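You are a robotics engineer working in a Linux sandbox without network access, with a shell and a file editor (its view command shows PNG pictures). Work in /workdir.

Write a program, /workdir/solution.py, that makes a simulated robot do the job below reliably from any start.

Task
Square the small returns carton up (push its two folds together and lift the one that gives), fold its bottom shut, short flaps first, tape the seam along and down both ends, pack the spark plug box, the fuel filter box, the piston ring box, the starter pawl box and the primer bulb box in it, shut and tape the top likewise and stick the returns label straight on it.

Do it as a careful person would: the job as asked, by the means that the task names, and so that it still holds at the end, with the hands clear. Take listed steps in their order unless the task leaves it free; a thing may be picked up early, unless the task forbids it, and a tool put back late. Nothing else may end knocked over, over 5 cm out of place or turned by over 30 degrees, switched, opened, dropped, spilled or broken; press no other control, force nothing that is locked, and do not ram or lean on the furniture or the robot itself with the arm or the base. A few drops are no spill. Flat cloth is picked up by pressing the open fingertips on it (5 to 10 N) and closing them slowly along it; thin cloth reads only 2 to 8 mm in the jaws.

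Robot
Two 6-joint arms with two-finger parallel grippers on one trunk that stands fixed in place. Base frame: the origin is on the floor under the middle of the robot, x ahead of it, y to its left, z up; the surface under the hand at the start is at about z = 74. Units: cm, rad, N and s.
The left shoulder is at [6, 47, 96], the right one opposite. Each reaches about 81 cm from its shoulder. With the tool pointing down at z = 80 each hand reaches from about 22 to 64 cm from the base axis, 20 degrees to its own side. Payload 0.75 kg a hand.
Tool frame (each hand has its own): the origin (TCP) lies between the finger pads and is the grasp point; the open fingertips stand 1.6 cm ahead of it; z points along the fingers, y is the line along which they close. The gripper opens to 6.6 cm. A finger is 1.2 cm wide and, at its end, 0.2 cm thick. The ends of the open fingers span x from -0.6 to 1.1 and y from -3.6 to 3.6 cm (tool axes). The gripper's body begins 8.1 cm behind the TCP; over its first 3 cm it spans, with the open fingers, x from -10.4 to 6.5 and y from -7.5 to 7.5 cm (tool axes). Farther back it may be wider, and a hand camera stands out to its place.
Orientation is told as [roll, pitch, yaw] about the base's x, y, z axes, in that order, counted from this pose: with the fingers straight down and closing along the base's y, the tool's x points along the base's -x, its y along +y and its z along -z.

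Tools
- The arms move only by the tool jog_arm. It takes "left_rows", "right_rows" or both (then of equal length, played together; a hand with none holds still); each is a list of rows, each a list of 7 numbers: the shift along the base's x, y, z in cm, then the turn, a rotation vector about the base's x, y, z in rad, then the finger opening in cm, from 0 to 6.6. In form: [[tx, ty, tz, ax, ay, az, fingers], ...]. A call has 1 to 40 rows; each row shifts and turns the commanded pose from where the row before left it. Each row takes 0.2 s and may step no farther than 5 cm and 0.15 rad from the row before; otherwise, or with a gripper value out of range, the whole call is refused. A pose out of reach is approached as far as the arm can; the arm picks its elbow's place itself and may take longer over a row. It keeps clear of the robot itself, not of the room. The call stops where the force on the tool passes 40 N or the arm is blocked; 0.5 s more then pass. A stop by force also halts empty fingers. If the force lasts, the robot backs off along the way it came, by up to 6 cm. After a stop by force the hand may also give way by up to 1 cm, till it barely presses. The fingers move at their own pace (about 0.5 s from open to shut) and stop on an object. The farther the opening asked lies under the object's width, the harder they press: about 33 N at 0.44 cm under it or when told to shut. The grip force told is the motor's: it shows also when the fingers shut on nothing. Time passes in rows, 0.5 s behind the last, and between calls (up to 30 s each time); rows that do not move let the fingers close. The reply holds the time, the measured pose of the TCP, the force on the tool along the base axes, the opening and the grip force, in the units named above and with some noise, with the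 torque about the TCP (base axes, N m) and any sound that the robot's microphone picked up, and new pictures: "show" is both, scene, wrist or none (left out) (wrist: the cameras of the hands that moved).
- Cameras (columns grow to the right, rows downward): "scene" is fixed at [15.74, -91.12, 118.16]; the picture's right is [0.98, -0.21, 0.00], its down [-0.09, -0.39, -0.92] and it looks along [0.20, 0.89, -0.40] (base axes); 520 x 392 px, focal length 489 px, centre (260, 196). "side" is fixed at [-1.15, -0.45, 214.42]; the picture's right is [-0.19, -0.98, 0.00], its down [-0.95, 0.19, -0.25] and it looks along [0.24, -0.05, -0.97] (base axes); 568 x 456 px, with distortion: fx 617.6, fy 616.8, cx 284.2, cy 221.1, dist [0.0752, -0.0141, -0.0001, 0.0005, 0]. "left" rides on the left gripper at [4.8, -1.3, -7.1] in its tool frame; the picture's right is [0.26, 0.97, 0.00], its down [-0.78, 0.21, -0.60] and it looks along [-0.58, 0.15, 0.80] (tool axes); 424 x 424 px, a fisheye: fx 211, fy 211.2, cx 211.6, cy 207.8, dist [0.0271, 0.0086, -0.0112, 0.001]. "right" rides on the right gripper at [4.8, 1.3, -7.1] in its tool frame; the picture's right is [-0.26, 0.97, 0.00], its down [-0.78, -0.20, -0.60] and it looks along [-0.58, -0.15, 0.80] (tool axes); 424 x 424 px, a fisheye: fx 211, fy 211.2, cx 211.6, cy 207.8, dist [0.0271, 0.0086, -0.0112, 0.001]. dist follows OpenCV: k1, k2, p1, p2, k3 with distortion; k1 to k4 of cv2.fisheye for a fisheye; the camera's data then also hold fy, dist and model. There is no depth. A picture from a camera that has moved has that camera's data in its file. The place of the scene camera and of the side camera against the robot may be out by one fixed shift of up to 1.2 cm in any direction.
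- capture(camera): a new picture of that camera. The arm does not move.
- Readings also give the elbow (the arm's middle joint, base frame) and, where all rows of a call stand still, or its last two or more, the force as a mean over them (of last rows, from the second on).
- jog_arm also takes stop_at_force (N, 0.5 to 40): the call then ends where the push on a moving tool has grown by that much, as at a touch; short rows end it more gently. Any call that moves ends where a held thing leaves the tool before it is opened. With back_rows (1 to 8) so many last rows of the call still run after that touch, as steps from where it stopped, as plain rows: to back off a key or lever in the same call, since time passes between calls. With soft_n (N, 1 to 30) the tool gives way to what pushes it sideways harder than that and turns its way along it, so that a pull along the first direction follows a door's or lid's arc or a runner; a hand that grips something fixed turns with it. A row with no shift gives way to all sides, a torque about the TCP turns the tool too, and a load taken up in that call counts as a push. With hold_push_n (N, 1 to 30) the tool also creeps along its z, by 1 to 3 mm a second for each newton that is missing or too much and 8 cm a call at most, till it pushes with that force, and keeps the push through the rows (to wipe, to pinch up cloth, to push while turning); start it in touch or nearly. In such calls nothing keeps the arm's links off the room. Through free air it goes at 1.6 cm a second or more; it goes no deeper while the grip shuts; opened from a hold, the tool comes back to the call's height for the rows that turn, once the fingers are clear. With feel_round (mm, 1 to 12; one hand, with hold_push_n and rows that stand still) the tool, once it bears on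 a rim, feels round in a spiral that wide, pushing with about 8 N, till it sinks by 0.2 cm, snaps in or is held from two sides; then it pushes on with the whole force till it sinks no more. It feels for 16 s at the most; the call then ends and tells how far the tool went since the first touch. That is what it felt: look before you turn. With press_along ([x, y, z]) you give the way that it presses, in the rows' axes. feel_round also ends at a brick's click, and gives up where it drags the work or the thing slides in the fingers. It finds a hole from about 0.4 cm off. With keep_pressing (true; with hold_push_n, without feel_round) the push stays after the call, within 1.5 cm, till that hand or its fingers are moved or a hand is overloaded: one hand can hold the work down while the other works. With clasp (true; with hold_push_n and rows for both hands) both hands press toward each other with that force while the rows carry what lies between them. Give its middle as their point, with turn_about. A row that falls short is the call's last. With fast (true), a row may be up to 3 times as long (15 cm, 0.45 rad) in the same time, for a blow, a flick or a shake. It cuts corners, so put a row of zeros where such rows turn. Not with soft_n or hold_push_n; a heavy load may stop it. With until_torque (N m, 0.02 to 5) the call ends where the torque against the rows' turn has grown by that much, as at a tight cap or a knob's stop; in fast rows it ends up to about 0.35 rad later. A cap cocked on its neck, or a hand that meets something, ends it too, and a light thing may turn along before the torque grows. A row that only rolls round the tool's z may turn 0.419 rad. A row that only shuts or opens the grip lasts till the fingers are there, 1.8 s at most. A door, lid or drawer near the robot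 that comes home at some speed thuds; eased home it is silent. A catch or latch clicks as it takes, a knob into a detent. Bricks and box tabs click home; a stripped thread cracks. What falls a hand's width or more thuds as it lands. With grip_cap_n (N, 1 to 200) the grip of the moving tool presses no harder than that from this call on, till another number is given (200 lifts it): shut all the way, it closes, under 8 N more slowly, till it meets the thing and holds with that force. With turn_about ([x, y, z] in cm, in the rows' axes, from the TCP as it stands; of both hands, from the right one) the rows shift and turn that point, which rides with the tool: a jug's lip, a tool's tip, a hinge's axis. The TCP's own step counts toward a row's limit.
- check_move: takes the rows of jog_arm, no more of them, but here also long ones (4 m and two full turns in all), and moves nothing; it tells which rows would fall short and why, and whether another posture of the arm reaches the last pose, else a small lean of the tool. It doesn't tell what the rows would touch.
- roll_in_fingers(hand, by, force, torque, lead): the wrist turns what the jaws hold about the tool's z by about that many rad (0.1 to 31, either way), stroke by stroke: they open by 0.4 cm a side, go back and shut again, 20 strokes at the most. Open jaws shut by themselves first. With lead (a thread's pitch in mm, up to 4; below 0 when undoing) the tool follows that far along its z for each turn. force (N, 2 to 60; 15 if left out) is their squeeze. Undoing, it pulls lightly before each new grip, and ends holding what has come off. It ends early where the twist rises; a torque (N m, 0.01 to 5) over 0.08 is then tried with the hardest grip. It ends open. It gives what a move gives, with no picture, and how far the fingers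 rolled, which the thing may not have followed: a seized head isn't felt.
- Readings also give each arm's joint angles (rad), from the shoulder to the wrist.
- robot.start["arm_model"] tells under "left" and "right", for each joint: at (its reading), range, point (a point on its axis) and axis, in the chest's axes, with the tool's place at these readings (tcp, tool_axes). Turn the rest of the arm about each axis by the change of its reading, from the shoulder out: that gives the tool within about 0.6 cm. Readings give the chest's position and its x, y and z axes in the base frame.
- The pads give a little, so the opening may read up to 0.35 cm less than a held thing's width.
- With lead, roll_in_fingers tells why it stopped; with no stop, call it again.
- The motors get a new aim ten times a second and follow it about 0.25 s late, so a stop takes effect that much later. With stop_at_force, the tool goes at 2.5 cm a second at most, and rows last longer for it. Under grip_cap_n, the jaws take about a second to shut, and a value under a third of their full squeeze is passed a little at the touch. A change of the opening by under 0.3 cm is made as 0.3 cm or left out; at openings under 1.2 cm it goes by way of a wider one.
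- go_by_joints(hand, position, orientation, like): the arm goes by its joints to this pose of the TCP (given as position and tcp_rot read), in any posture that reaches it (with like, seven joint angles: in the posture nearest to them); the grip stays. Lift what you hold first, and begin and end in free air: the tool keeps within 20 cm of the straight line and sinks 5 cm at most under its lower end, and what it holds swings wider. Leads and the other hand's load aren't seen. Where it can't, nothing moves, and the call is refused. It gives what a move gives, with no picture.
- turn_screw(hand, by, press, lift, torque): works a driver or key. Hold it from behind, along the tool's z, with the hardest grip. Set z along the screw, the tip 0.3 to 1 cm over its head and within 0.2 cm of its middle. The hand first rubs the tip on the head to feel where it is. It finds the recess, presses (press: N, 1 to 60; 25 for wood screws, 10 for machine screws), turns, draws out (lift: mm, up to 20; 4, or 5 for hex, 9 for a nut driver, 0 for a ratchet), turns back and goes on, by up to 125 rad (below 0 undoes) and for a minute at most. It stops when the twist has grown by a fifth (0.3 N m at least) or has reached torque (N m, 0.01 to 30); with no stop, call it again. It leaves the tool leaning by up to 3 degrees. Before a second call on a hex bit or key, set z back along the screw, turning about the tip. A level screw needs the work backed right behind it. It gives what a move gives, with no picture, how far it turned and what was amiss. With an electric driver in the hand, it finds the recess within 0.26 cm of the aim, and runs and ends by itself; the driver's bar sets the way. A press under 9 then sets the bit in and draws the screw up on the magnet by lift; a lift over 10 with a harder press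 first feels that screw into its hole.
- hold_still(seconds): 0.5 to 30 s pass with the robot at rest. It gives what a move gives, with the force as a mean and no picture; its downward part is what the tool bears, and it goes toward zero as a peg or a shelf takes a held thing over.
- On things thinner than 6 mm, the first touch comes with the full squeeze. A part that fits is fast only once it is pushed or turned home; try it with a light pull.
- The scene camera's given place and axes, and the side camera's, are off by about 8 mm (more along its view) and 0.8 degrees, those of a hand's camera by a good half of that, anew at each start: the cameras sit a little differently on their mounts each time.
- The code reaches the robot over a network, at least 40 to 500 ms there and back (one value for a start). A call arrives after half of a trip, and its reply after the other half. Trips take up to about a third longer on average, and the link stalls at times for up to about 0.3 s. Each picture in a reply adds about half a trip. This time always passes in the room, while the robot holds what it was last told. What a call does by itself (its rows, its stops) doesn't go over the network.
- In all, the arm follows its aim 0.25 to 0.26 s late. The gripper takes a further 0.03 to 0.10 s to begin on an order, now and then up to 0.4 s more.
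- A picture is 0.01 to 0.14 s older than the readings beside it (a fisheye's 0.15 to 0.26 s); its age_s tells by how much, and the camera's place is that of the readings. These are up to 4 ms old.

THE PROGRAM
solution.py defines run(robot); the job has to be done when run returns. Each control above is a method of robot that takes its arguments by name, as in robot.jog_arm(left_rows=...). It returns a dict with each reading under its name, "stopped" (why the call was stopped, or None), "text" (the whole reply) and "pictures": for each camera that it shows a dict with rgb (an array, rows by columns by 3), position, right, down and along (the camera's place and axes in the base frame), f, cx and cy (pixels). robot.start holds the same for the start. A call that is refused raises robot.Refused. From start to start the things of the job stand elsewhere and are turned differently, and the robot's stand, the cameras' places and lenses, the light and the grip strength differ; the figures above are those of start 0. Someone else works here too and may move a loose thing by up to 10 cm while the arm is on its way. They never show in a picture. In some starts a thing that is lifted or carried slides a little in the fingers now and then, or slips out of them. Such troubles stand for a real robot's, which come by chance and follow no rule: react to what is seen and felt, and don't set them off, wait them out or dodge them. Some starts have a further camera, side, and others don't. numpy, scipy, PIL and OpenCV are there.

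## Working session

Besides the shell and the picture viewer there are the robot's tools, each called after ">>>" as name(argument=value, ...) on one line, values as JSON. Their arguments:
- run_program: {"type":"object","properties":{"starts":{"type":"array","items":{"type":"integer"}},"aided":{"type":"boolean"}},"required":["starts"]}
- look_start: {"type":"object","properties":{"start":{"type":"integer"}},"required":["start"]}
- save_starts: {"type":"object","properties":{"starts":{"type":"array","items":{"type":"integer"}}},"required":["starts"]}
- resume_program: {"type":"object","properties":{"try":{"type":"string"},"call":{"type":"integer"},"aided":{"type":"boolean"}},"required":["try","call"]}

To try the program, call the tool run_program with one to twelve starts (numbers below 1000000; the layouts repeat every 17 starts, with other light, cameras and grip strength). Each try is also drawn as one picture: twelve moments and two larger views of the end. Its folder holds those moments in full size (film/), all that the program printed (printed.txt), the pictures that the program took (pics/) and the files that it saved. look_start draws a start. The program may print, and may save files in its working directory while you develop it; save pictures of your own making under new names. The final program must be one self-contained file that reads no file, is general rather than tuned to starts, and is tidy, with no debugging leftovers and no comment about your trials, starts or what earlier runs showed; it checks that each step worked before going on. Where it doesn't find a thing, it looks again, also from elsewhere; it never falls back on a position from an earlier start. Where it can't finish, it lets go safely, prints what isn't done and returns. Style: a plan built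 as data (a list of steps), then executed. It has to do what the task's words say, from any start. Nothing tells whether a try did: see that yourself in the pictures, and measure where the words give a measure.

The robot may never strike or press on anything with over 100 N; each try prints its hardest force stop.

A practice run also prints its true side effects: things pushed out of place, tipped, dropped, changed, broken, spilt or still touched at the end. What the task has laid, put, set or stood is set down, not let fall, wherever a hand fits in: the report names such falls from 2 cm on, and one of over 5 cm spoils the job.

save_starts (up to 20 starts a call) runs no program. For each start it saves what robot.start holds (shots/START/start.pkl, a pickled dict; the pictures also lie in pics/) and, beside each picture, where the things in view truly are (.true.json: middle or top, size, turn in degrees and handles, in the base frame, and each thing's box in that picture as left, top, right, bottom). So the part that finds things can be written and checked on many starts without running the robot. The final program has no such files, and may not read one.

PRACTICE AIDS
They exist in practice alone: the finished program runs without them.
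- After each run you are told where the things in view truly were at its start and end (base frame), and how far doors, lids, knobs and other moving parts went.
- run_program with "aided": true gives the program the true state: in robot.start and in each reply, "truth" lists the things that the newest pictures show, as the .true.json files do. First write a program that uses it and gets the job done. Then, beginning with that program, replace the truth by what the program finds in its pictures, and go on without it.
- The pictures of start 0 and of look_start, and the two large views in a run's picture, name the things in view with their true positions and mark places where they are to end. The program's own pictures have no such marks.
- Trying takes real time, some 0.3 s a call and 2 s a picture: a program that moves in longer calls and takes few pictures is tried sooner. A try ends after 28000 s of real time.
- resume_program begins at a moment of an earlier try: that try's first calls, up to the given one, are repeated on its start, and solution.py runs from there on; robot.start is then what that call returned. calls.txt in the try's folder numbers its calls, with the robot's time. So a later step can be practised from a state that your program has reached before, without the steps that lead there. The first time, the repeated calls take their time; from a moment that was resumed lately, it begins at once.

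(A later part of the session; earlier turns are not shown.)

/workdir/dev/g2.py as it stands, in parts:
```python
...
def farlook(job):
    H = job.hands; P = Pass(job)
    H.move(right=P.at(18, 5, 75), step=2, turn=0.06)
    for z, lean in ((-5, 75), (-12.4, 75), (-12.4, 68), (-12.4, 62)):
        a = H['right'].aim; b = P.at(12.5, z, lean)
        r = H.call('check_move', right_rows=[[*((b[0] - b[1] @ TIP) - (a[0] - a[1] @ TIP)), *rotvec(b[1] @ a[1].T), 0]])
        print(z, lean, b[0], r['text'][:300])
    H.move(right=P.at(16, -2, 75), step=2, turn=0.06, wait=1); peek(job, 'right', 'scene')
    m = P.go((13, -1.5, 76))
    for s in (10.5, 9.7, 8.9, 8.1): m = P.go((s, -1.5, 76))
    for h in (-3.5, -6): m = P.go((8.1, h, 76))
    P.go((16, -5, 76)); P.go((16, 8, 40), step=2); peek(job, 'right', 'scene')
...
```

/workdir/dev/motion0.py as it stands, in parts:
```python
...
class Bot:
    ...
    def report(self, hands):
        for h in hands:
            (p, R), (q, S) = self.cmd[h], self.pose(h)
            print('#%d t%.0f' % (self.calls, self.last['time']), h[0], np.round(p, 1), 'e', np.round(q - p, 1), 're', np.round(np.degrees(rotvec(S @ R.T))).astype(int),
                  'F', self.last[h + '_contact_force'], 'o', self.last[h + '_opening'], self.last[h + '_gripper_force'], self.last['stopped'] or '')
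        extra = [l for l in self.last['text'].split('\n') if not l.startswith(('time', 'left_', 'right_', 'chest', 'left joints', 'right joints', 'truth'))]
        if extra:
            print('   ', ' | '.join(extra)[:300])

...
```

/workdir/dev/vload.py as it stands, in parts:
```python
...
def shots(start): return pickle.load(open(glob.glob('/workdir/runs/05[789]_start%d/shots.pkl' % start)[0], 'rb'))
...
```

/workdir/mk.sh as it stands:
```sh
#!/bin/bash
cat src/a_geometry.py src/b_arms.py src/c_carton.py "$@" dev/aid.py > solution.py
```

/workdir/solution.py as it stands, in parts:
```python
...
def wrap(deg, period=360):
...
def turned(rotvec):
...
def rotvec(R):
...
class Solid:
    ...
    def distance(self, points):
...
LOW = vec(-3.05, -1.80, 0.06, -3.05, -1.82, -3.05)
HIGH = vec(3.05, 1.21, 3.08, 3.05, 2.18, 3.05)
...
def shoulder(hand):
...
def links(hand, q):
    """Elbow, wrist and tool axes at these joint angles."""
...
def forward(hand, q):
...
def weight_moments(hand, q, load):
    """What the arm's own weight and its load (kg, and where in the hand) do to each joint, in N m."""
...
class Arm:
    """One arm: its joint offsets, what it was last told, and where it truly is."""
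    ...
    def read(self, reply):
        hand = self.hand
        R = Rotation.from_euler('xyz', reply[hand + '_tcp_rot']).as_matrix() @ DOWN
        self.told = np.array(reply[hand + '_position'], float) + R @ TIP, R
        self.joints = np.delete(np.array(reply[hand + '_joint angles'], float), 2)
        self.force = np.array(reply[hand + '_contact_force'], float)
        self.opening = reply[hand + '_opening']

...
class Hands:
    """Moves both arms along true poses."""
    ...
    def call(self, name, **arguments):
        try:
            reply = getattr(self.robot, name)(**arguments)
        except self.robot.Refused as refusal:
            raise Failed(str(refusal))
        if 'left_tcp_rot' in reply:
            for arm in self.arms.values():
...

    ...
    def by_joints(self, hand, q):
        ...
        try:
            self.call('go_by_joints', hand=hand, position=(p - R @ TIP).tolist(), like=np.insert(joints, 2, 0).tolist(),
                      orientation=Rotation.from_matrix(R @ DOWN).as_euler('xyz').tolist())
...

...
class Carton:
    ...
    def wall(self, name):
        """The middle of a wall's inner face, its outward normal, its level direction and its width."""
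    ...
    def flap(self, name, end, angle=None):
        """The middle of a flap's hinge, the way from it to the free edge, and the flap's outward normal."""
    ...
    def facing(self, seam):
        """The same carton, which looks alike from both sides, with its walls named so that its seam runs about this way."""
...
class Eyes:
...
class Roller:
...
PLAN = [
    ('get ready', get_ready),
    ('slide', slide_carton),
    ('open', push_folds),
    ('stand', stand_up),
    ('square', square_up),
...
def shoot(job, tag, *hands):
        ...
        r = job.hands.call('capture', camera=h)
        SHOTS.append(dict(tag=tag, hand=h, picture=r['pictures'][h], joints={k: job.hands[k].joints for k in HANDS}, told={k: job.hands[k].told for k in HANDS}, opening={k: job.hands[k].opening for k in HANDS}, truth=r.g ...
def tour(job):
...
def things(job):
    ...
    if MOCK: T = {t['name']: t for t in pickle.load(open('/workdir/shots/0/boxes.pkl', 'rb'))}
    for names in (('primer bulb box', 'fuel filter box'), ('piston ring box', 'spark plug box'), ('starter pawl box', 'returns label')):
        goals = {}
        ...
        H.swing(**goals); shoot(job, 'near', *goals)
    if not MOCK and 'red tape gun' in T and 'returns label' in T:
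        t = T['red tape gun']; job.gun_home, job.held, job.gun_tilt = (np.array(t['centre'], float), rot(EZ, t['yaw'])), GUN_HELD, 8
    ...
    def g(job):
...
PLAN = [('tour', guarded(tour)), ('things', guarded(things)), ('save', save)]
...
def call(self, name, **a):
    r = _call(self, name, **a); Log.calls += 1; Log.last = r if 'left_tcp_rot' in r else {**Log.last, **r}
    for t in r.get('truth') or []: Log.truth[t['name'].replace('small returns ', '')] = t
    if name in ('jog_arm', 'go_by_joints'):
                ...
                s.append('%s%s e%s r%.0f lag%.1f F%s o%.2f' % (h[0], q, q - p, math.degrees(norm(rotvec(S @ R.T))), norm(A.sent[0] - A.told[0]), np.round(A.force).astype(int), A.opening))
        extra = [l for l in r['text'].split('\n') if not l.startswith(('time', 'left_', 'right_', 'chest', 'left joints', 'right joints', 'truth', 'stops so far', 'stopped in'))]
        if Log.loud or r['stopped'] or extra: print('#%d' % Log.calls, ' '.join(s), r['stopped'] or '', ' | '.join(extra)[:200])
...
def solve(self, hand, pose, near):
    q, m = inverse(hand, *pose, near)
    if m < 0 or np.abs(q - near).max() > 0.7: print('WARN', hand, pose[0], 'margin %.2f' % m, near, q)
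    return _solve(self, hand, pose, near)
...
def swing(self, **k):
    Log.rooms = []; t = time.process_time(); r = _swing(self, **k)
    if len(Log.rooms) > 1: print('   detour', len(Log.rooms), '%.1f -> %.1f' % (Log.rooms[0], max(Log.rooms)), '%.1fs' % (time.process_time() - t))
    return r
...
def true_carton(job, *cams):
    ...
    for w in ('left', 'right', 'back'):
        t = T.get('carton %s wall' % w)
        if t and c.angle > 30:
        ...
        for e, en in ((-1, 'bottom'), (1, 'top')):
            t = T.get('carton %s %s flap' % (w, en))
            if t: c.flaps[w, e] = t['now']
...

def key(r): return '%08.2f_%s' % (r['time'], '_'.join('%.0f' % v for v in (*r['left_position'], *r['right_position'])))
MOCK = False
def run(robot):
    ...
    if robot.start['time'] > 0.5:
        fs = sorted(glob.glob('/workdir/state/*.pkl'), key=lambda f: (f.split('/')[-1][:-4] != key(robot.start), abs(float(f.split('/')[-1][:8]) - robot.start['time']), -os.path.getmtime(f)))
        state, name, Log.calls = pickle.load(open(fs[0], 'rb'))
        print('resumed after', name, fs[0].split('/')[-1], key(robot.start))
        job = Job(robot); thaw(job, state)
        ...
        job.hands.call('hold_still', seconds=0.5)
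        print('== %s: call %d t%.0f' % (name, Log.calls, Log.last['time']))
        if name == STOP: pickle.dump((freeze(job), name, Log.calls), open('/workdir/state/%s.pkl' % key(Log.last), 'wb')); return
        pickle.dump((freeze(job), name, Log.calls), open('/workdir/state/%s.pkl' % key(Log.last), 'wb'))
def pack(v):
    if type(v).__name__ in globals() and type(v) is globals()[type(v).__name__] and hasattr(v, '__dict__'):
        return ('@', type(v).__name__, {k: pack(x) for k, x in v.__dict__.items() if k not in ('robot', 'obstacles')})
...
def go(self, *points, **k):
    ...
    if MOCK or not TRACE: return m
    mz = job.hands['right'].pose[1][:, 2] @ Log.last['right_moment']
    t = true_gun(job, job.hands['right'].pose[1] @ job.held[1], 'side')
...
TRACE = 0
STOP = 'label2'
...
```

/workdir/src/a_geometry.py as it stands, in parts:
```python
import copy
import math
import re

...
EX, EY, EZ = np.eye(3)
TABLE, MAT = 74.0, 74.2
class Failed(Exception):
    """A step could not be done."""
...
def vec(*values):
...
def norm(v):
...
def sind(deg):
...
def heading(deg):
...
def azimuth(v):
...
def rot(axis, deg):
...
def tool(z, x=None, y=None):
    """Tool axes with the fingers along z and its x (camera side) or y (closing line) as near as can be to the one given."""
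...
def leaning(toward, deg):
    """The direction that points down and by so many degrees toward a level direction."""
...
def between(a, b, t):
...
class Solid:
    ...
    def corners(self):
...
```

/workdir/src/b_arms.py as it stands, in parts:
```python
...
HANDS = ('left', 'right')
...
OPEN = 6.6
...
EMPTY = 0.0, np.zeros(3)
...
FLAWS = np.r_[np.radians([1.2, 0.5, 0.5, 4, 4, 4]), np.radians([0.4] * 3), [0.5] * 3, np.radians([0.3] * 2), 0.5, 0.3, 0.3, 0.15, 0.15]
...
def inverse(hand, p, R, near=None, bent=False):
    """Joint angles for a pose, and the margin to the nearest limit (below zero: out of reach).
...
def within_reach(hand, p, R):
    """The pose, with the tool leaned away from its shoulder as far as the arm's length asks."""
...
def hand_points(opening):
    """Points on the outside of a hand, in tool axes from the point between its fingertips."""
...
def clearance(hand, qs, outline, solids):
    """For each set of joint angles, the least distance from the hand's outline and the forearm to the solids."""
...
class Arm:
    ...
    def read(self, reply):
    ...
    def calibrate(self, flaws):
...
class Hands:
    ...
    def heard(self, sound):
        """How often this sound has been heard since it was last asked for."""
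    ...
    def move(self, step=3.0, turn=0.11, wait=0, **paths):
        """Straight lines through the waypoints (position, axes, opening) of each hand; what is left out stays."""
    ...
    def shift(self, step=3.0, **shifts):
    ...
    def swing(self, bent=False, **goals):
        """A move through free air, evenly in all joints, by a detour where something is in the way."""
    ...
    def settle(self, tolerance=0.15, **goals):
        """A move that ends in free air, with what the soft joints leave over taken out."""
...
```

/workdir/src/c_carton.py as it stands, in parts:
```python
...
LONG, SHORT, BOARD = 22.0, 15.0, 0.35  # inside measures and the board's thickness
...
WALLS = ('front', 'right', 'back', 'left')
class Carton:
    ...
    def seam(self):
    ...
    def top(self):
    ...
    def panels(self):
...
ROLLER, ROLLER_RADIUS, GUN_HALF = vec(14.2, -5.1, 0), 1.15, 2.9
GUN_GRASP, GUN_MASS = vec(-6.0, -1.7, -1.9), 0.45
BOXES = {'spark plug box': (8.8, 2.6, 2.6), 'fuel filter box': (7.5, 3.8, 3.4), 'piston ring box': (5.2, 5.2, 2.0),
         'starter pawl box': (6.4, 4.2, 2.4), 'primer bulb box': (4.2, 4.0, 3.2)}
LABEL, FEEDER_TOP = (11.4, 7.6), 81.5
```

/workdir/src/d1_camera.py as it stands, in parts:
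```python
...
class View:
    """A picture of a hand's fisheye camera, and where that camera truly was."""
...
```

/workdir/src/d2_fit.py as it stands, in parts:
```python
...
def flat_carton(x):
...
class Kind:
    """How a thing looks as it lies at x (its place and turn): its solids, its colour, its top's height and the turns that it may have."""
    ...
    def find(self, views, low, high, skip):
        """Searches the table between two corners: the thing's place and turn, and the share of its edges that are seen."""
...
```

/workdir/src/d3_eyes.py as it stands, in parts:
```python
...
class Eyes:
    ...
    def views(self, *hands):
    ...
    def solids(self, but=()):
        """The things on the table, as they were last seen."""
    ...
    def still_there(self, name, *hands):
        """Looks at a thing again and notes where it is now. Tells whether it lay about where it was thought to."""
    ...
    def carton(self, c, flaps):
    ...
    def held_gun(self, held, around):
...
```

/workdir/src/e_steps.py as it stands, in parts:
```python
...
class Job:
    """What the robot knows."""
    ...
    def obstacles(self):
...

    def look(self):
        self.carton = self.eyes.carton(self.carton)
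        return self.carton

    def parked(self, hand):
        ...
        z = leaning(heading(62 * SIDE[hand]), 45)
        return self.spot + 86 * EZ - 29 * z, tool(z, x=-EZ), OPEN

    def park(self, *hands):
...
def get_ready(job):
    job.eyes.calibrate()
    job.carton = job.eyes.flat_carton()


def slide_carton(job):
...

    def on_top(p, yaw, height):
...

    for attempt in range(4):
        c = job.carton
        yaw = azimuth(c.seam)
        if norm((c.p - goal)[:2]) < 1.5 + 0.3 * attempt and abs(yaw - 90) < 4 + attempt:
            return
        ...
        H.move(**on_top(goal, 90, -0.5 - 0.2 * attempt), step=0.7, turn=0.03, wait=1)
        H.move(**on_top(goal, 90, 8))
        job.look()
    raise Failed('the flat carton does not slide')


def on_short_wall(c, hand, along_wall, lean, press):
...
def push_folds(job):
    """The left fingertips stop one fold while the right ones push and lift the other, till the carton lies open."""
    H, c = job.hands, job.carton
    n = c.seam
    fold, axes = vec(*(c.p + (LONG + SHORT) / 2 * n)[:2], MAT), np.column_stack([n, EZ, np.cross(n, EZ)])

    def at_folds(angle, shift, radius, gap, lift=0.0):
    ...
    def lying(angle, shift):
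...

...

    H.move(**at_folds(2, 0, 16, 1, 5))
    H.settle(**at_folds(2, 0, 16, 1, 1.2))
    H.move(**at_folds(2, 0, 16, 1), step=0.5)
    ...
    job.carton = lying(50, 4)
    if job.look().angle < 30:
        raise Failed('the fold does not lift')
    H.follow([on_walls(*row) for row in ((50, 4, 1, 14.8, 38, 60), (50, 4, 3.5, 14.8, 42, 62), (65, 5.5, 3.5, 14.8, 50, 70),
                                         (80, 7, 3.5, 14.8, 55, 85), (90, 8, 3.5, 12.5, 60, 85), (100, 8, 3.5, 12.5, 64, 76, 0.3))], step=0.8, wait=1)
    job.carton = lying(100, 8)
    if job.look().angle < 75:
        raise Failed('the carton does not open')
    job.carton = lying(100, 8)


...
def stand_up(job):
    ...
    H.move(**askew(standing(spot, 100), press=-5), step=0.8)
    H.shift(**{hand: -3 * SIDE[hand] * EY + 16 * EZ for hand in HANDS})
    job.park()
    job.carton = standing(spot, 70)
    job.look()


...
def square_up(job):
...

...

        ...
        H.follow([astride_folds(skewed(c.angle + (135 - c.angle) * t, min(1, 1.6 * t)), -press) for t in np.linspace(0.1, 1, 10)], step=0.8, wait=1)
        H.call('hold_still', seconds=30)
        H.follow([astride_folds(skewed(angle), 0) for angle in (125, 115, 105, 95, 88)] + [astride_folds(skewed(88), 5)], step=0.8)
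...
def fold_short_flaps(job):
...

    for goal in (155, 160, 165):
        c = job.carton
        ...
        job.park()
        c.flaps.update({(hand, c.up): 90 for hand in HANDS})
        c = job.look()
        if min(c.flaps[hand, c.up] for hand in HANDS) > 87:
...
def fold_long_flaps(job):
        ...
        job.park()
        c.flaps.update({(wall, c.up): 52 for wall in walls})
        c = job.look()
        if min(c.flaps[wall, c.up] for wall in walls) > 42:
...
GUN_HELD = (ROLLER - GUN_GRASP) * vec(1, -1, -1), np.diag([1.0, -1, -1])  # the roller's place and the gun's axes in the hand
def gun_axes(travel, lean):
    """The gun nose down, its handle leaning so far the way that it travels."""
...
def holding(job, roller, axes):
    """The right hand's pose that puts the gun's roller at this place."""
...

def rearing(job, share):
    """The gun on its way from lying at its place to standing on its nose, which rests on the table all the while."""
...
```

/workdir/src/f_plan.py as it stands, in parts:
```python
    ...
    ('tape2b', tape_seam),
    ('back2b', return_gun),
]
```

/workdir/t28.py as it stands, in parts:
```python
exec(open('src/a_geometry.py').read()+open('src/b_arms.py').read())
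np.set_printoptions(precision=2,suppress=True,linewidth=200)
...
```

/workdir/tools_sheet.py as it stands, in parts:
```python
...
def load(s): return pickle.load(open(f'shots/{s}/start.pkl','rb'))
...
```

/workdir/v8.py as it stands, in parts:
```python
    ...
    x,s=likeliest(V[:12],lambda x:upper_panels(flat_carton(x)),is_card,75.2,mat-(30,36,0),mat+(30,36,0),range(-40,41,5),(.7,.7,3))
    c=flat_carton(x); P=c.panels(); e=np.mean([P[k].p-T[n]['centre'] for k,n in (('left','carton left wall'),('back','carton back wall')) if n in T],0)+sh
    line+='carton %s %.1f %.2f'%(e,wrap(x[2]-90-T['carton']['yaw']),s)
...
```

```bash
cd /workdir && cp src/e_steps.py dev/e_steps_056.py && python - <<'E'
s=open('src/e_steps.py').read()
def rep(a,b,n=1):
    global s
    assert s.count(a)>=1,a
    if n==1: assert s.count(a)==1,(a,s.count(a))
    s=s.replace(a,b)
rep('''    def look(self):
        self.carton = self.eyes.carton(self.carton)
        return self.carton
''','''    def look(self, *walls):
        """Finds the standing carton anew, and the angles of these walls' upper flaps."""
        self.carton = self.eyes.carton(self.carton, [(wall, self.carton.up) for wall in walls])
        return self.carton
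''')
rep("self.spot + 86 * EZ - 29 * z","self.spot + 84 * EZ - 31 * z")
rep('''    job.eyes.calibrate()
    job.carton = job.eyes.flat_carton()
''','''    views = job.eyes.calibrate()
    for name in KINDS:
        job.eyes.find(name, views[-16 if name == 'flat carton' else -4:])
    job.gun_home = job.eyes.places['tape gun']
''')
rep('''        c = job.carton
        yaw = azimuth(c.seam)
''','''        c = flat_carton(job.eyes.places['flat carton'])
        yaw = azimuth(c.seam)
''')
rep('''        H.move(**on_top(goal, 90, 8))
        job.look()
''','''        H.move(**on_top(goal, 90, 8))
        job.eyes.places['flat carton'] = goal
        job.park()
        job.eyes.still_there('flat carton')
''')
rep('''    H, c = job.hands, job.carton
    n = c.seam
    fold,''','''    H, c = job.hands, flat_carton(job.eyes.places['flat carton'])
    n = c.seam
    fold,''')
rep('''    H.move(**at_folds(2, 0, 16, 1, 5))
''','''    H.swing(**at_folds(2, 0, 16, 1, 6))
    del job.eyes.places['flat carton']
''')
rep('''    if job.look().angle < 30:
        raise Failed('the fold does not lift')
''','''    job.eyes.views()
''')
rep('''    job.carton = lying(100, 8)
    if job.look().angle < 75:
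        raise Failed('the carton does not open')
    job.carton = lying(100, 8)
''','''    job.carton = lying(100, 8)
    job.eyes.views()
''')
rep('''        c.flaps.update({(hand, c.up): 90 for hand in HANDS})
        c = job.look()''','''        c.flaps.update({(hand, c.up): 90 for hand in HANDS})
        c = job.look(*HANDS)''')
rep("for goal in (155, 160, 165):","for goal in (158, 162, 166):")
rep('''        c.flaps.update({(wall, c.up): 52 for wall in walls})
        c = job.look()''','''        c.flaps.update({(wall, c.up): 52 for wall in walls})
        c = job.look(*walls)''')
rep('''for hand in HANDS})
    job.look()


# ---------------------------------------------------------------- taping''','''for hand in HANDS})
    job.look('front', 'back')


# ---------------------------------------------------------------- taping''')
s=s[:s.index('def rearing(job, share):')]+'''def rearing(job, place, share):
    """The gun on its way from lying at a place to standing on its nose, which rests on the table all the while."""
    p, G = lying(place, TABLE + GUN_HALF)
    rim = p + G @ (ROLLER - GUN_HALF * EZ)
    rim = rim - share * max(0, rim[0] - 66) * EX
    G = between((rim, rot(G[:, 0], job.gun_tilt) @ G), (rim, gun_axes(heading(165), 40)), share)[1]
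    return holding(job, vec(rim[0], rim[1], TABLE + ROLLER_RADIUS * norm(G[:2, 2])) + GUN_HALF * G[:, 2], G)


def gun_aloft(job, place):
    p, G = lying(place, TABLE + GUN_HALF)
    nose = p + G @ ROLLER
    return holding(job, vec(min(nose[0] - 8, 58), nose[1] + 2, 84), gun_axes(heading(150), 5))


def check_gun(job):
    """Measures how the gun now lies in the hand."""
    job.held = job.eyes.held_gun(job.held, job.carton.panels())


def show_gun(job):
    job.hands.settle(right=holding(job, vec(50, -24, 94), gun_axes(heading(125), -10)), step=2.5, turn=0.08, tolerance=0.3)
    check_gun(job)


def take_gun(job):
    """Takes the gun by its handle, with the wrist bent back as the taping needs it, and rears it up on its nose to lift it."""
    H, places = job.hands, job.eyes.places

    def grasp():
        job.held = GUN_HELD
        for job.gun_tilt in range(25):
            at, R = rearing(job, places['tape gun'], 0)
            if all(-2.98 < inverse('right', at - back * R[:, 2], R, bent=True)[0][3] - H['right'].offset[3] < 0 for back in (0, 6, 14)):
                return at, R
        raise Failed('the tape gun lies out of reach')

    for _ in range(4):
        at, R = grasp()
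        H.swing(right=(at - 14 * R[:, 2], R, OPEN), bent=True)
        if job.eyes.still_there('tape gun', 'right'):
            break
    at, R = grasp()
    H.settle(right=(at - 6 * R[:, 2], R, 4.2))
    H.settle(right=(at - 0.6 * R[:, 2],), step=1.5)
    H.move(right=(at,), wait=1)
    H.move(right=(at, R, 0), wait=4)
    place = places.pop('tape gun')
    H['right'].load = GUN_MASS / 2, job.held[0] * 0.45
    H.move(right=[rearing(job, place, share) for share in np.linspace(0.1, 1, 10)], step=1.5, turn=0.06, wait=1)
    H['right'].load = GUN_MASS, job.held[0] * 0.45
    H.move(right=gun_aloft(job, place), step=2, turn=0.06)
    show_gun(job)


def return_gun(job):
    H, home = job.hands, job.gun_home
    show_gun(job)
    H.settle(right=gun_aloft(job, home), step=2.5, turn=0.08, tolerance=0.3)
    p, R = rearing(job, home, 1)
    H.move(right=(p + 2 * EZ, R), step=2, turn=0.06)
    H.move(right=(p, R), step=0.6)
    H['right'].load = GUN_MASS / 2, job.held[0] * 0.45
    H.move(right=[rearing(job, home, share) for share in np.linspace(0.9, 0, 10)], step=1.5, turn=0.06, wait=1)
    H['right'].load = EMPTY
    H.move(right=(None, None, 5.0), wait=3)
    H.move(right=(H['right'].aim[0] - 14 * H['right'].aim[1][:, 2], None, 5.0), wait=1)
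    job.eyes.places['tape gun'] = home
    job.eyes.still_there('tape gun', 'right')
    job.park('right')


def hold_seam(job):
    """The left fingertips press both long flaps shut, toward the seam's near end."""
    H, c = job.hands, job.carton
    R = tool(leaning(-c.seam, 35), x=c.seam)
    at = c.top + 8.3 * c.seam + 0.25 * EZ
    H.swing(left=(at + 9 * EZ, R, OPEN))
    H.settle(left=(at + 6.5 * EZ,))
    H.move(left=(at - 2.2 * EZ,), step=0.8, wait=1)


class Roller:
    """Steers the gun's roller in the seam's plane: s along the seam from its middle, h above the carton's top."""

    def __init__(self, job):
        self.job, self.hands, self.top, self.seam, self.across = job, job.hands, job.carton.top, job.carton.seam, job.carton.across
        self.snug = job.hands['right'].opening
        self.aside = 0.0

    def pose(self, s, h, lean):
        return holding(self.job, self.top + s * self.seam + h * EZ + self.aside * self.across, gun_axes(self.seam, lean))

    def where(self):
        p, R = self.hands['right'].pose
        d = p + R @ self.job.held[0] - self.top
        return vec(d @ self.seam, d[2], d @ self.across)

    def go(self, *points, step=0.5):
        self.hands.move(right=[self.pose(*point) for point in points], step=step, turn=0.05, wait=1)
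        return self.where()

    def steer(self, *points):
        """A move in touch, after which the aim is shifted against the roller's drift from the seam."""
        s, h, off = self.go(*points)
        self.aside = np.clip(self.aside - 0.7 * off, -2, 2)
        return vec(s, h)

    def press(self, face, way, lean, bends, slide=vec(0, 0)):
        """Presses the roller on a face, with the arm giving way by more and more cm, until the tape is heard to stick; tells the aim that does it."""
        aim, bend, depth = face, 0, 0
        self.hands.heard('rip')
        for k, wanted in enumerate(bends):
            depth += wanted - bend
            aim = face + depth * way + k * slide
            bend = (aim - self.steer((*aim, lean))) @ way
            if self.hands.heard('rip') or self.hands['right'].opening > self.snug + 0.04:
                break
        return aim


def tape_seam(job):
    """Rolls the tape up the far end and along the seam to beyond its middle, and cuts it off."""
    H, roller = job.hands, Roller(job)
    end, r = LONG / 2 + BOARD, ROLLER_RADIUS
    H.settle(right=roller.pose(-end - 5, 6, -15), step=2, turn=0.06, tolerance=0.3)
    check_gun(job)
    H.move(right=roller.pose(-end - 6, 0, -40), step=2, turn=0.06)
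    H.settle(right=roller.pose(-end - 3, -3.6, -57), step=1.5, turn=0.06, tolerance=0.3)
    roller.aside = -0.5
    for h in (-4.4, -2.4, -0.5):
        roller.go((-end - r - 0.8, h + 0.6, -57))
        s, h = roller.press(vec(-end - r, h), vec(1, 0), -57, (1.1, 1.4, 1.7, 2.0), vec(0, -0.1))
        roller.go((-end - r - 0.8, h, -57))
    roller.aside = -0.5
    roller.go((-end - r - 0.5, 2, -50), (-end + 0.6, 2.4, -8))
    check_gun(job)
    roller.go((-end + 0.6, 2.2, -8))
    s, h = roller.press(vec(-end + 0.6, r), vec(0, -1), -8, (1.4, 1.8, 2.2))
    h -= 0.9
    for s in (-8, -4, 2.2):
        roller.steer((s, h, -7))
    H.move(right=[roller.pose(2.2, 4, -6), roller.pose(-9, 6, -8)], step=1.0, turn=0.06)
    H.shift(left=5 * EZ, step=1.0)
    job.park('left')
    job.carton.flaps.update({(wall, job.carton.up): 90 for wall in WALLS})


# ---------------------------------------------------------------- packing

# For each box: its place along the seam, and across it from the carton's middle.
SLOTS = {'spark plug box': (1.9, -2.6), 'fuel filter box': (-3.5, -3.2), 'piston ring box': (-5.4, 4.2), 'starter pawl box': (5.2, 3.8),
         'primer bulb box': (-0.1, 4.9)}


def on_box(job, name, turn, tilt):
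    """The hand's pose on a box, the fingers leaning along the box's length turned so far, so that the cameras will clear the carton."""
    size = BOXES[name]
    p, axes = lying(job.eyes.places[name] + turn * EZ, TABLE + size[2])
    way = axes[:, 0]
    return p - min(1.6, size[2] - 0.6) * EZ + way * max(0, 4.2 - abs(SLOTS[name][1])) * 0.7, tool(leaning(way, tilt), x=-way)


def best_grasp(job, name):
    """The hand, turn, tilt, bend of the wrist and opening with which a box is best taken."""
    hand, size = HANDS[job.eyes.places[name][1] < 0], BOXES[name]
    others, options = job.eyes.solids(but=[name]) + job.eyes.obstacles()[:1] + list(job.carton.panels().values()), []
    for turn in (0, 180) + (90, 270) * (size[0] < 1.1 * size[1]):
        for tilt, bent, spare in itertools.product((24, 17, 31), (False, True), (2.0, 1.2)):
            at, R = on_box(job, name, turn, tilt)
            wide = min(OPEN, size[turn % 180 == 0] + spare)
            qs, margins = zip(*(inverse(hand, at + up, R, bent=bent) for up in (0, 4 * EZ, 9 * EZ, -11 * R[:, 2])))
            ease = min(*margins, *(abs(q[4]) - 0.2 for q in qs), 0.25) - 2 * max(0, np.abs(np.diff(qs, axis=0)).max() - 1.2)
            room = min(clearance(hand, qs, hand_points(wide), others).min(), 1.0)
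            options.append((min(8 * ease, 2 * room) + ease + room / 4 - abs(tilt - 24) / 60 - 0.3 * bent + spare / 8, hand, turn, tilt, bent, wide))
    return max(options)[1:]


def pack_box(job, name):
    H, c, size = job.hands, job.carton, BOXES[name]
    for _ in range(4):
        hand, turn, tilt, bent, wide = best_grasp(job, name)
        at, R = on_box(job, name, turn, tilt)
        H.swing(**{hand: (*within_reach(hand, at - 11 * R[:, 2], R), OPEN)}, bent=bent)
        if job.eyes.still_there(name, hand):
            break
    at, R = on_box(job, name, turn, tilt)
    H.settle(**{hand: (at + 3.5 * EZ, R, wide)})
    H.settle(**{hand: (at, R)}, step=1.2)
    H.move(**{hand: (at, R, 0)}, wait=4)
    box = KINDS[name].shape(job.eyes.places.pop(name))['box']
    inside, H[hand].cargo = R.T @ (box.p - at), (box.corners() - at) @ R
    H.move(**{hand: within_reach(hand, at + 9 * EZ, R)})
    s, t = SLOTS[name]
    far = np.sign(t) * c.across
    R = rot(c.across, 3.3 * s) @ tool(leaning(far, tilt), x=-far)
    rest = vec(*c.p[:2], MAT + 2 * BOARD + size[2] / 2 + abs(sind(3.3 * s)) * size[1] / 2 + 0.3) + s * c.seam + t * c.across
    at = rest - R @ inside
    over = at + 3.5 * EZ - 1.0 * R[:, 2]
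    H.swing(**{hand: within_reach(hand, over - 17 * R[:, 2], R)})
    H.settle(**{hand: within_reach(hand, over - 8 * R[:, 2], R)})
    H.move(**{hand: [(over, R), (at, R)]}, step=1.2, wait=1)
    H.move(**{hand: (at, R, min(OPEN, size[1] + 0.9))}, wait=3)
    H[hand].cargo = np.zeros((0, 3))
    H.move(**{hand: [within_reach(hand, over - k * R[:, 2], R) for k in (0, 8, 17)]}, step=2, wait=1)
    job.eyes.views(hand)
    job.park(hand)
    job.look()


# ---------------------------------------------------------------- the label

def take_label(job):
    """Pinches the end of the label that stands out from the feeder, and peels it off upward."""
    H = job.hands

    def pinch():
        p, axes = lying(job.eyes.places['label'], FEEDER_TOP)
        way = axes[:, 0]
        return p - LABEL[0] / 2 * way, way, tool(leaning(way, 65), x=np.cross(way, EZ))

    for _ in range(4):
        end, way, R = pinch()
        H.swing(left=(end - 7 * R[:, 2] + 3 * EZ, R, OPEN), bent=True)
        if job.eyes.still_there('label', 'left'):
            break
    end, way, R = pinch()
    H.settle(left=(end - 2 * way, R, 2.5))
    H.settle(left=(end + PINCH * way,), step=1.0, tolerance=0.1)
    H.move(left=(None, None, 0), wait=4)
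    H.move(left=(end + PINCH * way + 5 * EZ,), step=0.7, wait=1)
    H.move(left=(end + PINCH * way + 12 * EZ,), step=1.0, wait=1)
    H['left'].cargo = np.array([R.T @ ((LABEL[0] - PINCH) * way - 6 * EZ) + side * LABEL[1] / 2 * EX for side in (-1, 1)])
    job.eyes.views('left')


def stick_label(job):
    """Lays the label lengthwise on the near half of the top, and presses it down from its free end on."""
    H, c = job.hands, job.look()
    way = -c.seam
    middle = c.top - 3.4 * c.across
    at, R = middle - (LABEL[0] / 2 - PINCH) * way, tool(leaning(way, 80), x=np.cross(way, EZ))
    S = tool(leaning(-way, 25), x=way)

    def dab(s):
        p = middle + s * way + 0.25 * EZ
        return [(p + 1.5 * EZ, S, 4.5), (p - 0.8 * EZ,)]

    H.swing(left=(at + 9 * EZ + way, R), bent=True)
    H.swing(right=(middle + 8 * EZ + 9 * way - 4 * c.across, tool(leaning(heading(75), 30), x=-EZ), OPEN))
    H.settle(left=(at + 5.8 * EZ + way, R))
    job.eyes.views()
    H.move(left=[(at + 4.3 * EZ + way,), (at + 3 * EZ + 0.5 * way,), (at + 1.8 * EZ + 0.2 * way,)], step=0.5, wait=1)
    job.eyes.views()
    H.settle(right=(middle + 4.3 * way + 2.75 * EZ, S, 4.5))
    H.move(right=dab(4.3), step=0.6, wait=1)
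    H.move(right=[(H['right'].aim[0] + 2.3 * EZ,)] + dab(2), step=0.6, wait=1)
    H.move(left=(at + 2.6 * EZ + 0.2 * way, R, 1.6), wait=3)
    H.move(left=(at + 2.6 * EZ - 4 * way,), step=0.4, wait=1)
    H['left'].cargo = np.zeros((0, 3))
    H.shift(left=6 * EZ - 2 * way)
    job.park('left')
    for s in (0.2, -1.6, -3.3, -4.9):
        H.move(right=[(H['right'].aim[0] + 2.3 * EZ,)] + dab(s), step=0.6, wait=1)
    H.shift(right=7 * EZ)
    job.park('right')
    job.eyes.views()


'''
open('src/e_steps.py','w').write(s)
s=open('src/c_carton.py').read()
s=s.replace("LABEL, FEEDER_TOP = (11.4, 7.6), 81.5","LABEL, FEEDER_TOP, PINCH = (11.4, 7.6), 81.5, 1.5")
open('src/c_carton.py','w').write(s)
s=open('src/a_geometry.py').read()
s=s.replace("import copy\n","import copy\nimport itertools\n")
open('src/a_geometry.py','w').write(s)
s=open('src/f_plan.py').read()
s=s.replace("    ('back2b', return_gun),\n","    ('back2b', return_gun),\n    ('label1', take_label),\n    ('label2', stick_label),\n")
open('src/f_plan.py','w').write(s)
E
grep -n "roll = rot" dev/e_steps_056.py; grep -n "lying(" src/e_steps.py | head -20
```

```text
494:    roll = rot(np.cross(c.seam, EZ), 3.3 * s)
100:    def lying(angle, shift):
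104:        k = lying(angle, shift)
115:    job.carton = lying(50, 4)
119:    job.carton = lying(100, 8)
358:    p, G = lying(place, TABLE + GUN_HALF)
366:    p, G = lying(place, TABLE + GUN_HALF)
514:    p, axes = lying(job.eyes.places[name] + turn * EZ, TABLE + size[2])
573:        p, axes = lying(job.eyes.places['label'], FEEDER_TOP)
```

```bash
cd /workdir && python - <<'E'
s=open('src/e_steps.py').read()
s=s.replace("def lying(angle, shift):","def ajar(angle, shift):").replace("k = lying(angle, shift)","k = ajar(angle, shift)").replace("job.carton = lying(","job.carton = ajar(")
open('src/e_steps.py','w').write(s)
E
cp dev/aid.py dev/aid_old.py
cat > dev/aid.py <<'E'
import pickle, glob, os, time, traceback
np.set_printoptions(precision=1, suppress=True, linewidth=250)
MOCK = False
class Log:
    calls = 0; step = ''; views = {}; looks = []; notes = []; last_views = []; near = {}; file = None; truth = {}
def log(*a):
    if MOCK:
        if Log.loud: print(*a)
        return
    if Log.file is None: Log.file = open('log.txt', 'w')
    print(*a, file=Log.file, flush=True)
def note(*a):
    t = ' '.join(map(str, a)); Log.notes.append(t); log('  *', t)
def names(r): return {t['name'].replace('small returns ', ''): t for t in r.get('truth') or []}
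_call = Hands.call
def call(self, name, **a):
    Log.calls += 1
    try: r = _call(self, name, **a)
    except Failed as e: note('REFUSED', name, str(e)[:120]); raise
    Log.last = r if 'left_tcp_rot' in r else {**Log.last, **r}; Log.truth = names(r)
    if name in ('jog_arm', 'go_by_joints', 'hold_still'):
        s = []
        for h in HANDS:
            if h + '_rows' in a or a.get('hand') == h:
                A = self[h]; (p, R), (q, S) = A.aim, A.pose
                s.append('%s%s e%s r%.0f F%s o%.2f' % (h[0], q, q - p, math.degrees(norm(rotvec(S @ R.T))), np.round(A.force).astype(int), A.opening))
        extra = [l for l in r['text'].split('\n') if not l.startswith(('time', 'left_', 'right_', 'chest', 'left joints', 'right joints', 'truth', 'stops so far', 'stopped in'))]
        log('#%d t%.0f' % (Log.calls, r['time']), name[:3], ' '.join(s), r['stopped'] or '', ' | '.join(extra)[:200])
        odd = [l for l in extra if l and (not l.startswith('heard') or set(re.findall('[a-z]+', l)) - {'heard', 'rip', 'snap'})]
        if r['stopped'] or odd: note('#%d' % Log.calls, (r['stopped'] or '')[:60], ' | '.join(odd)[:80])
    return r
Hands.call = call
_solve = Hands.solve
def solve(self, hand, pose, near):
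    q, m = inverse(hand, *pose, near)
    if m < 0 or np.abs(q - near).max() > 0.7: log('WARN', hand, pose[0], 'margin %.2f' % m, near, q)
    return _solve(self, hand, pose, near)
Hands.solve = solve
_swing = Hands.swing
def swing(self, *a, **k):
    Log.rooms = []; t = time.process_time(); r = _swing(self, *a, **k)
    if len(Log.rooms) > 1: log('   detour', len(Log.rooms), '%.1f -> %.1f' % (Log.rooms[0], max(Log.rooms)), '%.1fs' % (time.process_time() - t))
    if max(Log.rooms) < -0.5: note('tight swing %.1f' % max(Log.rooms))
    return r
_room = Hands.room
def room(self, *a):
    Log.rooms.append(_room(self, *a)); return Log.rooms[-1]
Hands.room = room
Hands.swing = swing

def views(self, *hands):
    out, Log.last_views = [], []
    for h in hands or HANDS:
        if MOCK: continue
        H = self.hands; pic = H.call('capture', camera=h)['pictures'][h]; out.append(View(H[h], H[HANDS[h == 'left']], pic))
        Log.views[Log.calls] = dict(step=Log.step, hand=h, picture={k: v for k, v in pic.items() if k != 'rgb'}, arms={k: pack(H[k]) for k in HANDS}, truth=Log.truth, mat=self.mat,
                                    carton=pack(Log.job.carton), held=Log.job.held, sum=int(pic['rgb'].sum()))
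        Log.last_views.append(Log.calls); log('#%d view %s' % (Log.calls, h))
    return out
Eyes.views = views
def seen():
    T = {}
    for n in Log.last_views: T.update(Log.views[n]['truth'])
    return T
def true_carton(c, T):
    c = copy.deepcopy(c); seam0 = azimuth(c.seam)
    if len([n for n in T if n.startswith('carton') and 'leaflet' not in n]) < 4: return None
    for w in ('left', 'right', 'back'):
        t = T.get('carton %s wall' % w)
        if t and c.angle > 30:
            if (np.array(t['centre']) - c.p) @ c.wall(w)[1] < 0: c = c.facing(seam0 + 180)
            break
    ang = [t['now'] if 'back' not in n else 180 - t['now'] for n, t in T.items() if n.endswith(' wall')]
    if ang: c.angle = float(np.mean(ang))
    for w in WALLS:
        for e, en in ((-1, 'bottom'), (1, 'top')):
            t = T.get('carton %s %s flap' % (w, en))
            if t: c.flaps[w, e] = t['now']
    p0, R0 = c.p, c.R
    def res(x):
        c.p, c.R = p0 + x[:3], turned(x[3:]) @ R0; r = list(x * 1e-3); P = c.panels()
        for w in WALLS:
            t = T.get('carton %s wall' % w)
            if t: r += list(P[w].p - t['centre'])
            for e, en in ((-1, 'bottom'), (1, 'top')):
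                t = T.get('carton %s %s flap' % (w, en))
                if t: r += list(c.flap(w, e)[0] - t['pivot']) + list(P[w, e].p - t['centre'])
        return r
    r = least_squares(res, np.zeros(6)); res(r.x)
    return c.facing(seam0)
def tell(c): return '%s az%.1f a%.1f tilt%.0f %s' % (c.p, azimuth(c.R[:, 0]), c.angle, math.degrees(math.acos(min(1, abs(c.R[2, 2])))), ' '.join('%s%s%d' % (w[0], 'bt'[e > 0], a) for (w, e), a in c.flaps.items() if abs(a) > 2))
_find_carton = find_carton
def find_carton(views, c, flaps, *a, **k):
    if MOCK: return c, 0.5
    r, s = _find_carton(views, c, flaps, *a, **k); t = true_carton(r, seen())
    Log.looks.append(dict(kind='carton', step=Log.step, views=Log.last_views, guess=pack(c), flaps=flaps, found=pack(r), support=s, true=pack(t)))
    log('   SEEN', tell(r), 'support %.2f' % s, '\n   TRUE', t and tell(t), '\n   GUESS', tell(c))
    if t:
        e = (r.p - t.p - Log.shift)[:2]; dy = wrap(azimuth(r.seam) - azimuth(t.seam)); df = max([r.flaps[f] - t.flaps[f] for f in flaps], key=abs, default=0)
        Log.notes.append('a%.0f' % t.angle + ''.join('/%.0f' % t.flaps[f] for f in flaps))
        if norm(e) > 0.5 or abs(dy) > 2.5 or abs(r.angle - t.angle) > 4 or abs(df) > 4: note('MISSEEN', e, 'yaw%.0f ang%.0f flap%.0f s%.2f' % (dy, r.angle - t.angle, df, s))
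    return r, s
def true_gun(T, prior):
    t = T.get('red tape gun')
    if not t or 'handles' not in t: return None
    c = np.array(t['centre'], float); h = np.array(t['handles'][0], float)
    def res(x):
        G = turned(x) @ prior
        return [*((c + G @ vec(-9.34, -1.70, 0) - h) / 0.05), (math.degrees(math.acos(np.clip(G[2, 2], -1, 1))) - t.get('tilt', 0)) / 0.3,
                wrap(azimuth(G[:, 0]) - t['yaw']) / 0.3 * math.hypot(G[0, 0], G[1, 0]), *(x / 0.5)]
    return c + Log.shift, turned(least_squares(res, vec(0.01, 0.01, 0.01)).x) @ prior
_find_held_gun = find_held_gun
def find_held_gun(views, pose, held, around):
    if MOCK: return held, 0.5
    r, s = _find_held_gun(views, pose, held, around); q, S = pose; t = true_gun(seen(), S @ r[1])
    t = t and (S.T @ (t[0] + t[1] @ ROLLER - q), S.T @ t[1])
    Log.looks.append(dict(kind='gun', step=Log.step, views=Log.last_views, guess=held, pose=pose, found=r, support=s, true=t, around=pack(Log.job.carton)))
    f = lambda h: h and '%s %s' % (h[0], np.degrees(rotvec(h[1] * vec(1, -1, -1))))
    log('   HELD', f(r), 'support %.2f' % s, 'true', f(t))
    if t and norm(t[0] - r[0]) > 0.5: note('GUN MISSEEN', r[0] - t[0], 's%.2f' % s)
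    return (t if t and TRUE_GUN else r), s
Log.shift = np.zeros(3)
TRUE_NAME = {'tape gun': 'red tape gun', 'label': 'returns label'}
def thing_error(name, x, T):
    if name == 'flat carton':
        t = T.get('carton back wall'); return t and vec(*(flat_carton(x).panels()['back'].p - t['centre'] - Log.shift)[:2], wrap(x[2] - azimuth(-np.array(t['axis'])), 180))
    t = T.get(TRUE_NAME.get(name, name))
    return t and vec(*(x[:2] - t['centre'][:2] - Log.shift[:2]), wrap(x[2] - t['yaw'] - 90 * (name == 'label'), 90 if name[:2] in ('pi', 'pr') else 180))
_still = Eyes.still_there
def still_there(self, name, *hands):
    if MOCK: return True
    old = self.places[name]; r = _still(self, name, *hands); e = thing_error(name, self.places[name], seen())
    Log.looks.append(dict(kind='thing', name=name, step=Log.step, views=Log.last_views, guess=old, found=self.places[name], places=dict(self.places)))
    log('   THING', name, old, '->', self.places[name], 'error', e)
    if e is not None and (norm(e[:2]) > 0.4 or abs(e[2]) > 3): note('THING MISSEEN', name, e)
    if not r: note('moved', name[:6], self.places[name] - old)
    return r
Eyes.still_there = still_there
_refit = Kind.refit
def refit(self, *a):
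    r = _refit(self, *a)
    if len(a) > 2: log('   refit support %.2f' % r[1])
    return r
Kind.refit = refit
def after_ready(job):
    T = {}
    for v in Log.views.values(): T.update(v['truth'])
    E = {n: thing_error(n, x, T) for n, x in job.eyes.places.items()}
    if E.get('tape gun') is not None: Log.shift = vec(*np.median([e[:2] for e in E.values() if e is not None], axis=0), 0)
    log('   mat', job.eyes.mat, 'shift', Log.shift, job.eyes.places, E, {h: (np.degrees(job.hands[h].offset), job.hands[h].mount[3:], job.hands[h].foot) for h in HANDS})
    note('mat', job.eyes.mat[:2].round(), *['MIS %s %s' % (n, e - Log.shift) for n, e in E.items() if e is not None and (norm((e - Log.shift)[:2]) > 0.4 or abs(e[2]) > 3)])
_go = Roller.go
def go(self, *points, **k):
    m = _go(self, *points, **k); job = self.job
    if MOCK: return m
    line = '     cmd %s aside %.1f kin %s Mz %.2f' % (np.array(points[-1]), self.aside, np.round(m, 2).tolist(), job.hands['right'].pose[1][:, 2] @ Log.last['right_moment'])
    if TRACE:
        job.eyes.views('left'); T = seen(); t = true_gun(T, job.hands['right'].pose[1] @ job.held[1]); c = true_carton(job.carton, T)
        if t and c: d = t[0] + t[1] @ ROLLER - c.top - Log.shift; line += ' true %s carton moved %s %.1f' % (np.round([d @ c.seam, d[2], d @ c.across], 2).tolist(), c.p + Log.shift - job.carton.p, azimuth(c.seam) - azimuth(job.carton.seam))
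    log(line)
    return m
Roller.go = go

def key(r): return '%08.2f_%s' % (r['time'], '_'.join('%.0f' % v for v in (*r['left_position'], *r['right_position'])))
def pack(v):
    if type(v).__name__ in globals() and type(v) is globals()[type(v).__name__] and hasattr(v, '__dict__'):
        return ('@', type(v).__name__, {k: pack(x) for k, x in v.__dict__.items() if k not in ('robot', 'obstacles')})
    if isinstance(v, dict): return {k: pack(x) for k, x in v.items()}
    if isinstance(v, list): return [pack(x) for x in v]
    return copy.deepcopy(v)
def unpack(v):
    if isinstance(v, tuple) and len(v) == 3 and isinstance(v[0], str) and v[0] == '@':
        o = object.__new__(globals()[v[1]]); o.__dict__.update({k: unpack(x) for k, x in v[2].items()}); return o
    if isinstance(v, dict): return {k: unpack(x) for k, x in v.items()}
    if isinstance(v, list): return [unpack(x) for x in v]
    return v
def thaw(job, state):
    robot = job.hands.robot; fresh = {h: job.hands[h].__dict__ for h in HANDS}
    job.__dict__.update(unpack(state).__dict__); job.hands.robot = robot; job.hands.obstacles = job.obstacles; job.eyes.hands = job.hands
    for h, a in job.hands.arms.items():
        for k, v in fresh[h].items(): a.__dict__.setdefault(k, v)
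        a.read(robot.start)
def run(robot):
    Log.last = robot.start; done = -1; job = Job(robot)
    if robot.start['time'] > 0.5:
        fs = sorted(glob.glob('/workdir/state/*.pkl'), key=lambda f: (f.split('/')[-1][9:-4] != key(robot.start)[9:], abs(float(f.split('/')[-1][:8]) - robot.start['time']), -os.path.getmtime(f)))
        state, name, Log.calls, Log.shift = pickle.load(open(fs[0], 'rb'))
        print('resumed after', name, fs[0].split('/')[-1] == key(robot.start) + '.pkl')
        thaw(job, state); done = [s[0] for s in PLAN].index(name)
    Log.hands = job.hands; Log.job = job; Log.sent0 = {h: job.hands[h].sent for h in HANDS}; out = []
    for name, step, *args in PLAN[done + 1:]:
        Log.step, Log.notes = name, []
        try: execute(job, name, step, args) if 'execute' in globals() else step(job, *args)
        except Exception as e:
            log(traceback.format_exc()); out.append('\nFAILED %s #%d: %r %s' % (name, Log.calls, e, '; '.join(Log.notes))); break
        if name == PLAN[0][0] and not MOCK: after_ready(job)
        if MOCK: Log.notes += ['%s%.1f' % kv for kv in Log.near.items() if kv[1] < 1.5]; Log.near = {}
        else:
            job.hands.call('hold_still', seconds=0.5)
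            pickle.dump((pack(job), name, Log.calls, Log.shift), open('/workdir/state/%s.pkl' % key(Log.last), 'wb'))
        log('== %s: call %d t%.0f' % (name, Log.calls, Log.last['time']))
        if Log.notes: out.append('%s[%s]' % (name[:7], '; '.join(Log.notes)))
        if name == STOP: break
    print(' '.join(out), 'END %s #%d t%.0f' % (name, Log.calls, Log.last['time']))
    if not MOCK: pickle.dump((Log.views, Log.looks, Log.shift), open('views.pkl', 'wb'))
E
cat > mk.sh <<'E'
#!/bin/bash
# ./mk.sh STOP [TRACE] [TRUE_GUN] [extra files]: the practice build
stop=$1; trace=${2:-0}; gun=${3:-0}; shift 3
cat src/[a-f]*.py "$@" dev/aid.py > solution.py
echo "STOP, TRACE, TRUE_GUN = '$stop', $trace, $gun" >> solution.py
E
cat > mock.py <<'E'
"""kinematic dry run of solution.py:  python mock.py LAYOUT [v]"""
import sys,pickle,glob,numpy as np,os
from scipy.spatial.transform import Rotation as Rot
import solution as S
from solution import *
S.MOCK=True; S.Log.loud=len(sys.argv)>2
mat,places=pickle.load(open('view/layouts.pkl','rb'))[int(sys.argv[1])]
S.calibrate=lambda views:({h:FLAWS*0 for h in HANDS},mat,0.1)
def spot(self,name,views,near=None): self.places[name]=places[name]; return True
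Eyes.spot=spot; Eyes.find=lambda self,name,views=():spot(self,name,views)
_row_to = Arm.row_to
def row_to(self, q, grip):
    def low(k, v): Log.near[k] = min(Log.near.get(k, 99), v)
    h = self.hand; p, R = forward(h, q); e, w, _ = links(h, q); hp=hand_points(grip)
    pts = p + hp @ R.T; back = pts[hp[:, 2] < -6]; E=Log.job.eyes
    low('lim', 10 * min((q - LOW).min(), (HIGH - q).min())+.5); low('reach', 60.8 - norm(w - shoulder(h))); low('sh', 14 - weight_moments(h, q, self.load)[1])
    if E.places:
        for n,s in zip(('plat','table','board'),E.obstacles()): low(n, min(s.distance(back).min(), s.distance(np.array([e, (e + w) / 2, w])).min() - 3))
        for n,x in E.places.items():
            if n!='flat carton' and n not in Log.step and not (n=='tape gun' and Log.step[:3] in('gun','bac')) and not (n=='label' and 'label' in Log.step):
                low(n[:5],min(s.distance(pts).min() for s in E.solids(but=[k for k in E.places if k!=n])))
                c=Log.job.carton
    o = Log.hands['left' if h == 'right' else 'right']; op = o.aim[0] + hand_points(o.grip)[::2] @ o.aim[1].T
    low('hands', np.linalg.norm(pts[::2, None] - op, axis=-1).min())
    return _row_to(self, q, grip)
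Arm.row_to = row_to
class R:
    class Refused(Exception): pass
    def __init__(s):
        s.start=pickle.load(open('shots/%s/start.pkl'%sys.argv[1],'rb')); s.t=0
        s.q={h:np.delete(np.array(s.start[h+'_joint angles']),2) for h in S.HANDS}; s.g={h:6.6 for h in S.HANDS}; s.c=None
    def reply(s):
        r=dict(time=s.t,stopped=None,text='',pictures={})
        for h in S.HANDS:
            p,M=S.forward(h,s.q[h]); w=2.2 if Log.step[:3] in('gun','hol','tap','bac') and h=='right' else BOXES[Log.step][1] if Log.step in BOXES else 0
            r.update({h+'_position':p-M@S.TIP,h+'_tcp_rot':Rot.from_matrix(M@S.DOWN).as_euler('xyz'),h+'_joint angles':np.insert(s.q[h],2,0),h+'_contact_force':[0,0,0],h+'_opening':max(w,s.g[h]),h+'_gripper_force':0,h+'_moment':[0,0,0]})
        return r
    def jog_arm(s,**k):
        A=S.Log.hands
        if s.c is None: s.c={h:S.inverse(h,*S.Log.sent0[h],s.q[h])[0] for h in S.HANDS}
        for h in S.HANDS:
            for row in k.get(h+'_rows',[]):
                assert np.linalg.norm(row[:3])<=5 and np.linalg.norm(row[3:6])<=0.15 and 0<=row[6]<=6.6,row
                p,M=S.forward(h,s.c[h]); M2=Rot.from_rotvec(row[3:6]).as_matrix()@M
                s.c[h]=S.inverse(h,p-M@S.TIP+row[:3]+M2@S.TIP,M2,s.c[h])[0]; s.g[h]=row[6]
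                m=S.weight_moments(h,s.q[h],A[h].load); b=0.92*(S.FRICTION+S.LOADED*abs(m)); z=s.c[h]+S.SAG*m; s.q[h]=np.clip(s.q[h],z-b,z+b)
        s.t+=0.5+0.2*len(k.get('left_rows',k.get('right_rows'))); r=s.reply()
        if Log.step[:3]=='tap': r['text']='heard: rip'
        return r
    def go_by_joints(s,hand,position,orientation,like):
        if s.c is None: s.c={h:S.inverse(h,*S.Log.sent0[h],s.q[h])[0] for h in S.HANDS}
        s.c[hand]=np.delete(np.array(like),2); s.q[hand]=s.c[hand].copy(); return s.reply()
    def hold_still(s,seconds): s.t+=seconds; return s.reply()
S.run(R())
E
python - <<'E'
exec(open('dev/vload.py').read())
C=pickle.load(open('view/cal.pkl','rb')); L={}
for st in range(1,12):
    S,T=shots(st); mat=C[st][1]; P={}
    for n,m in [(n,n) for n in BOXES]+[('tape gun','red tape gun'),('label','returns label')]: P[n]=vec(*T[m]['centre'][:2],T[m]['yaw']+90*(n=='label'))
    y=T['carton']['yaw']+90; P['flat carton']=vec(*(np.array(T['carton']['centre'])-7.5*heading(y+90))[:2],y); L[st]=mat,P
pickle.dump(L,open('view/layouts.pkl','wb'))
E
./mk.sh none 0 0; time python mock.py 3
```

```text
open[prime0.6] square[lim1.4; plat0.3] gun1[lim1.3] back1[lim1.3] gun1b[lim1.3] back1b[lim1.3] over[prime-0.7] 
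FAILED spark plug box #204: TypeError('tuple indices must be integers or slices, not numpy.bool')  END spark plug box #204 t575
real	0m8.618s
user	0m8.771s
sys	0m0.012s
```

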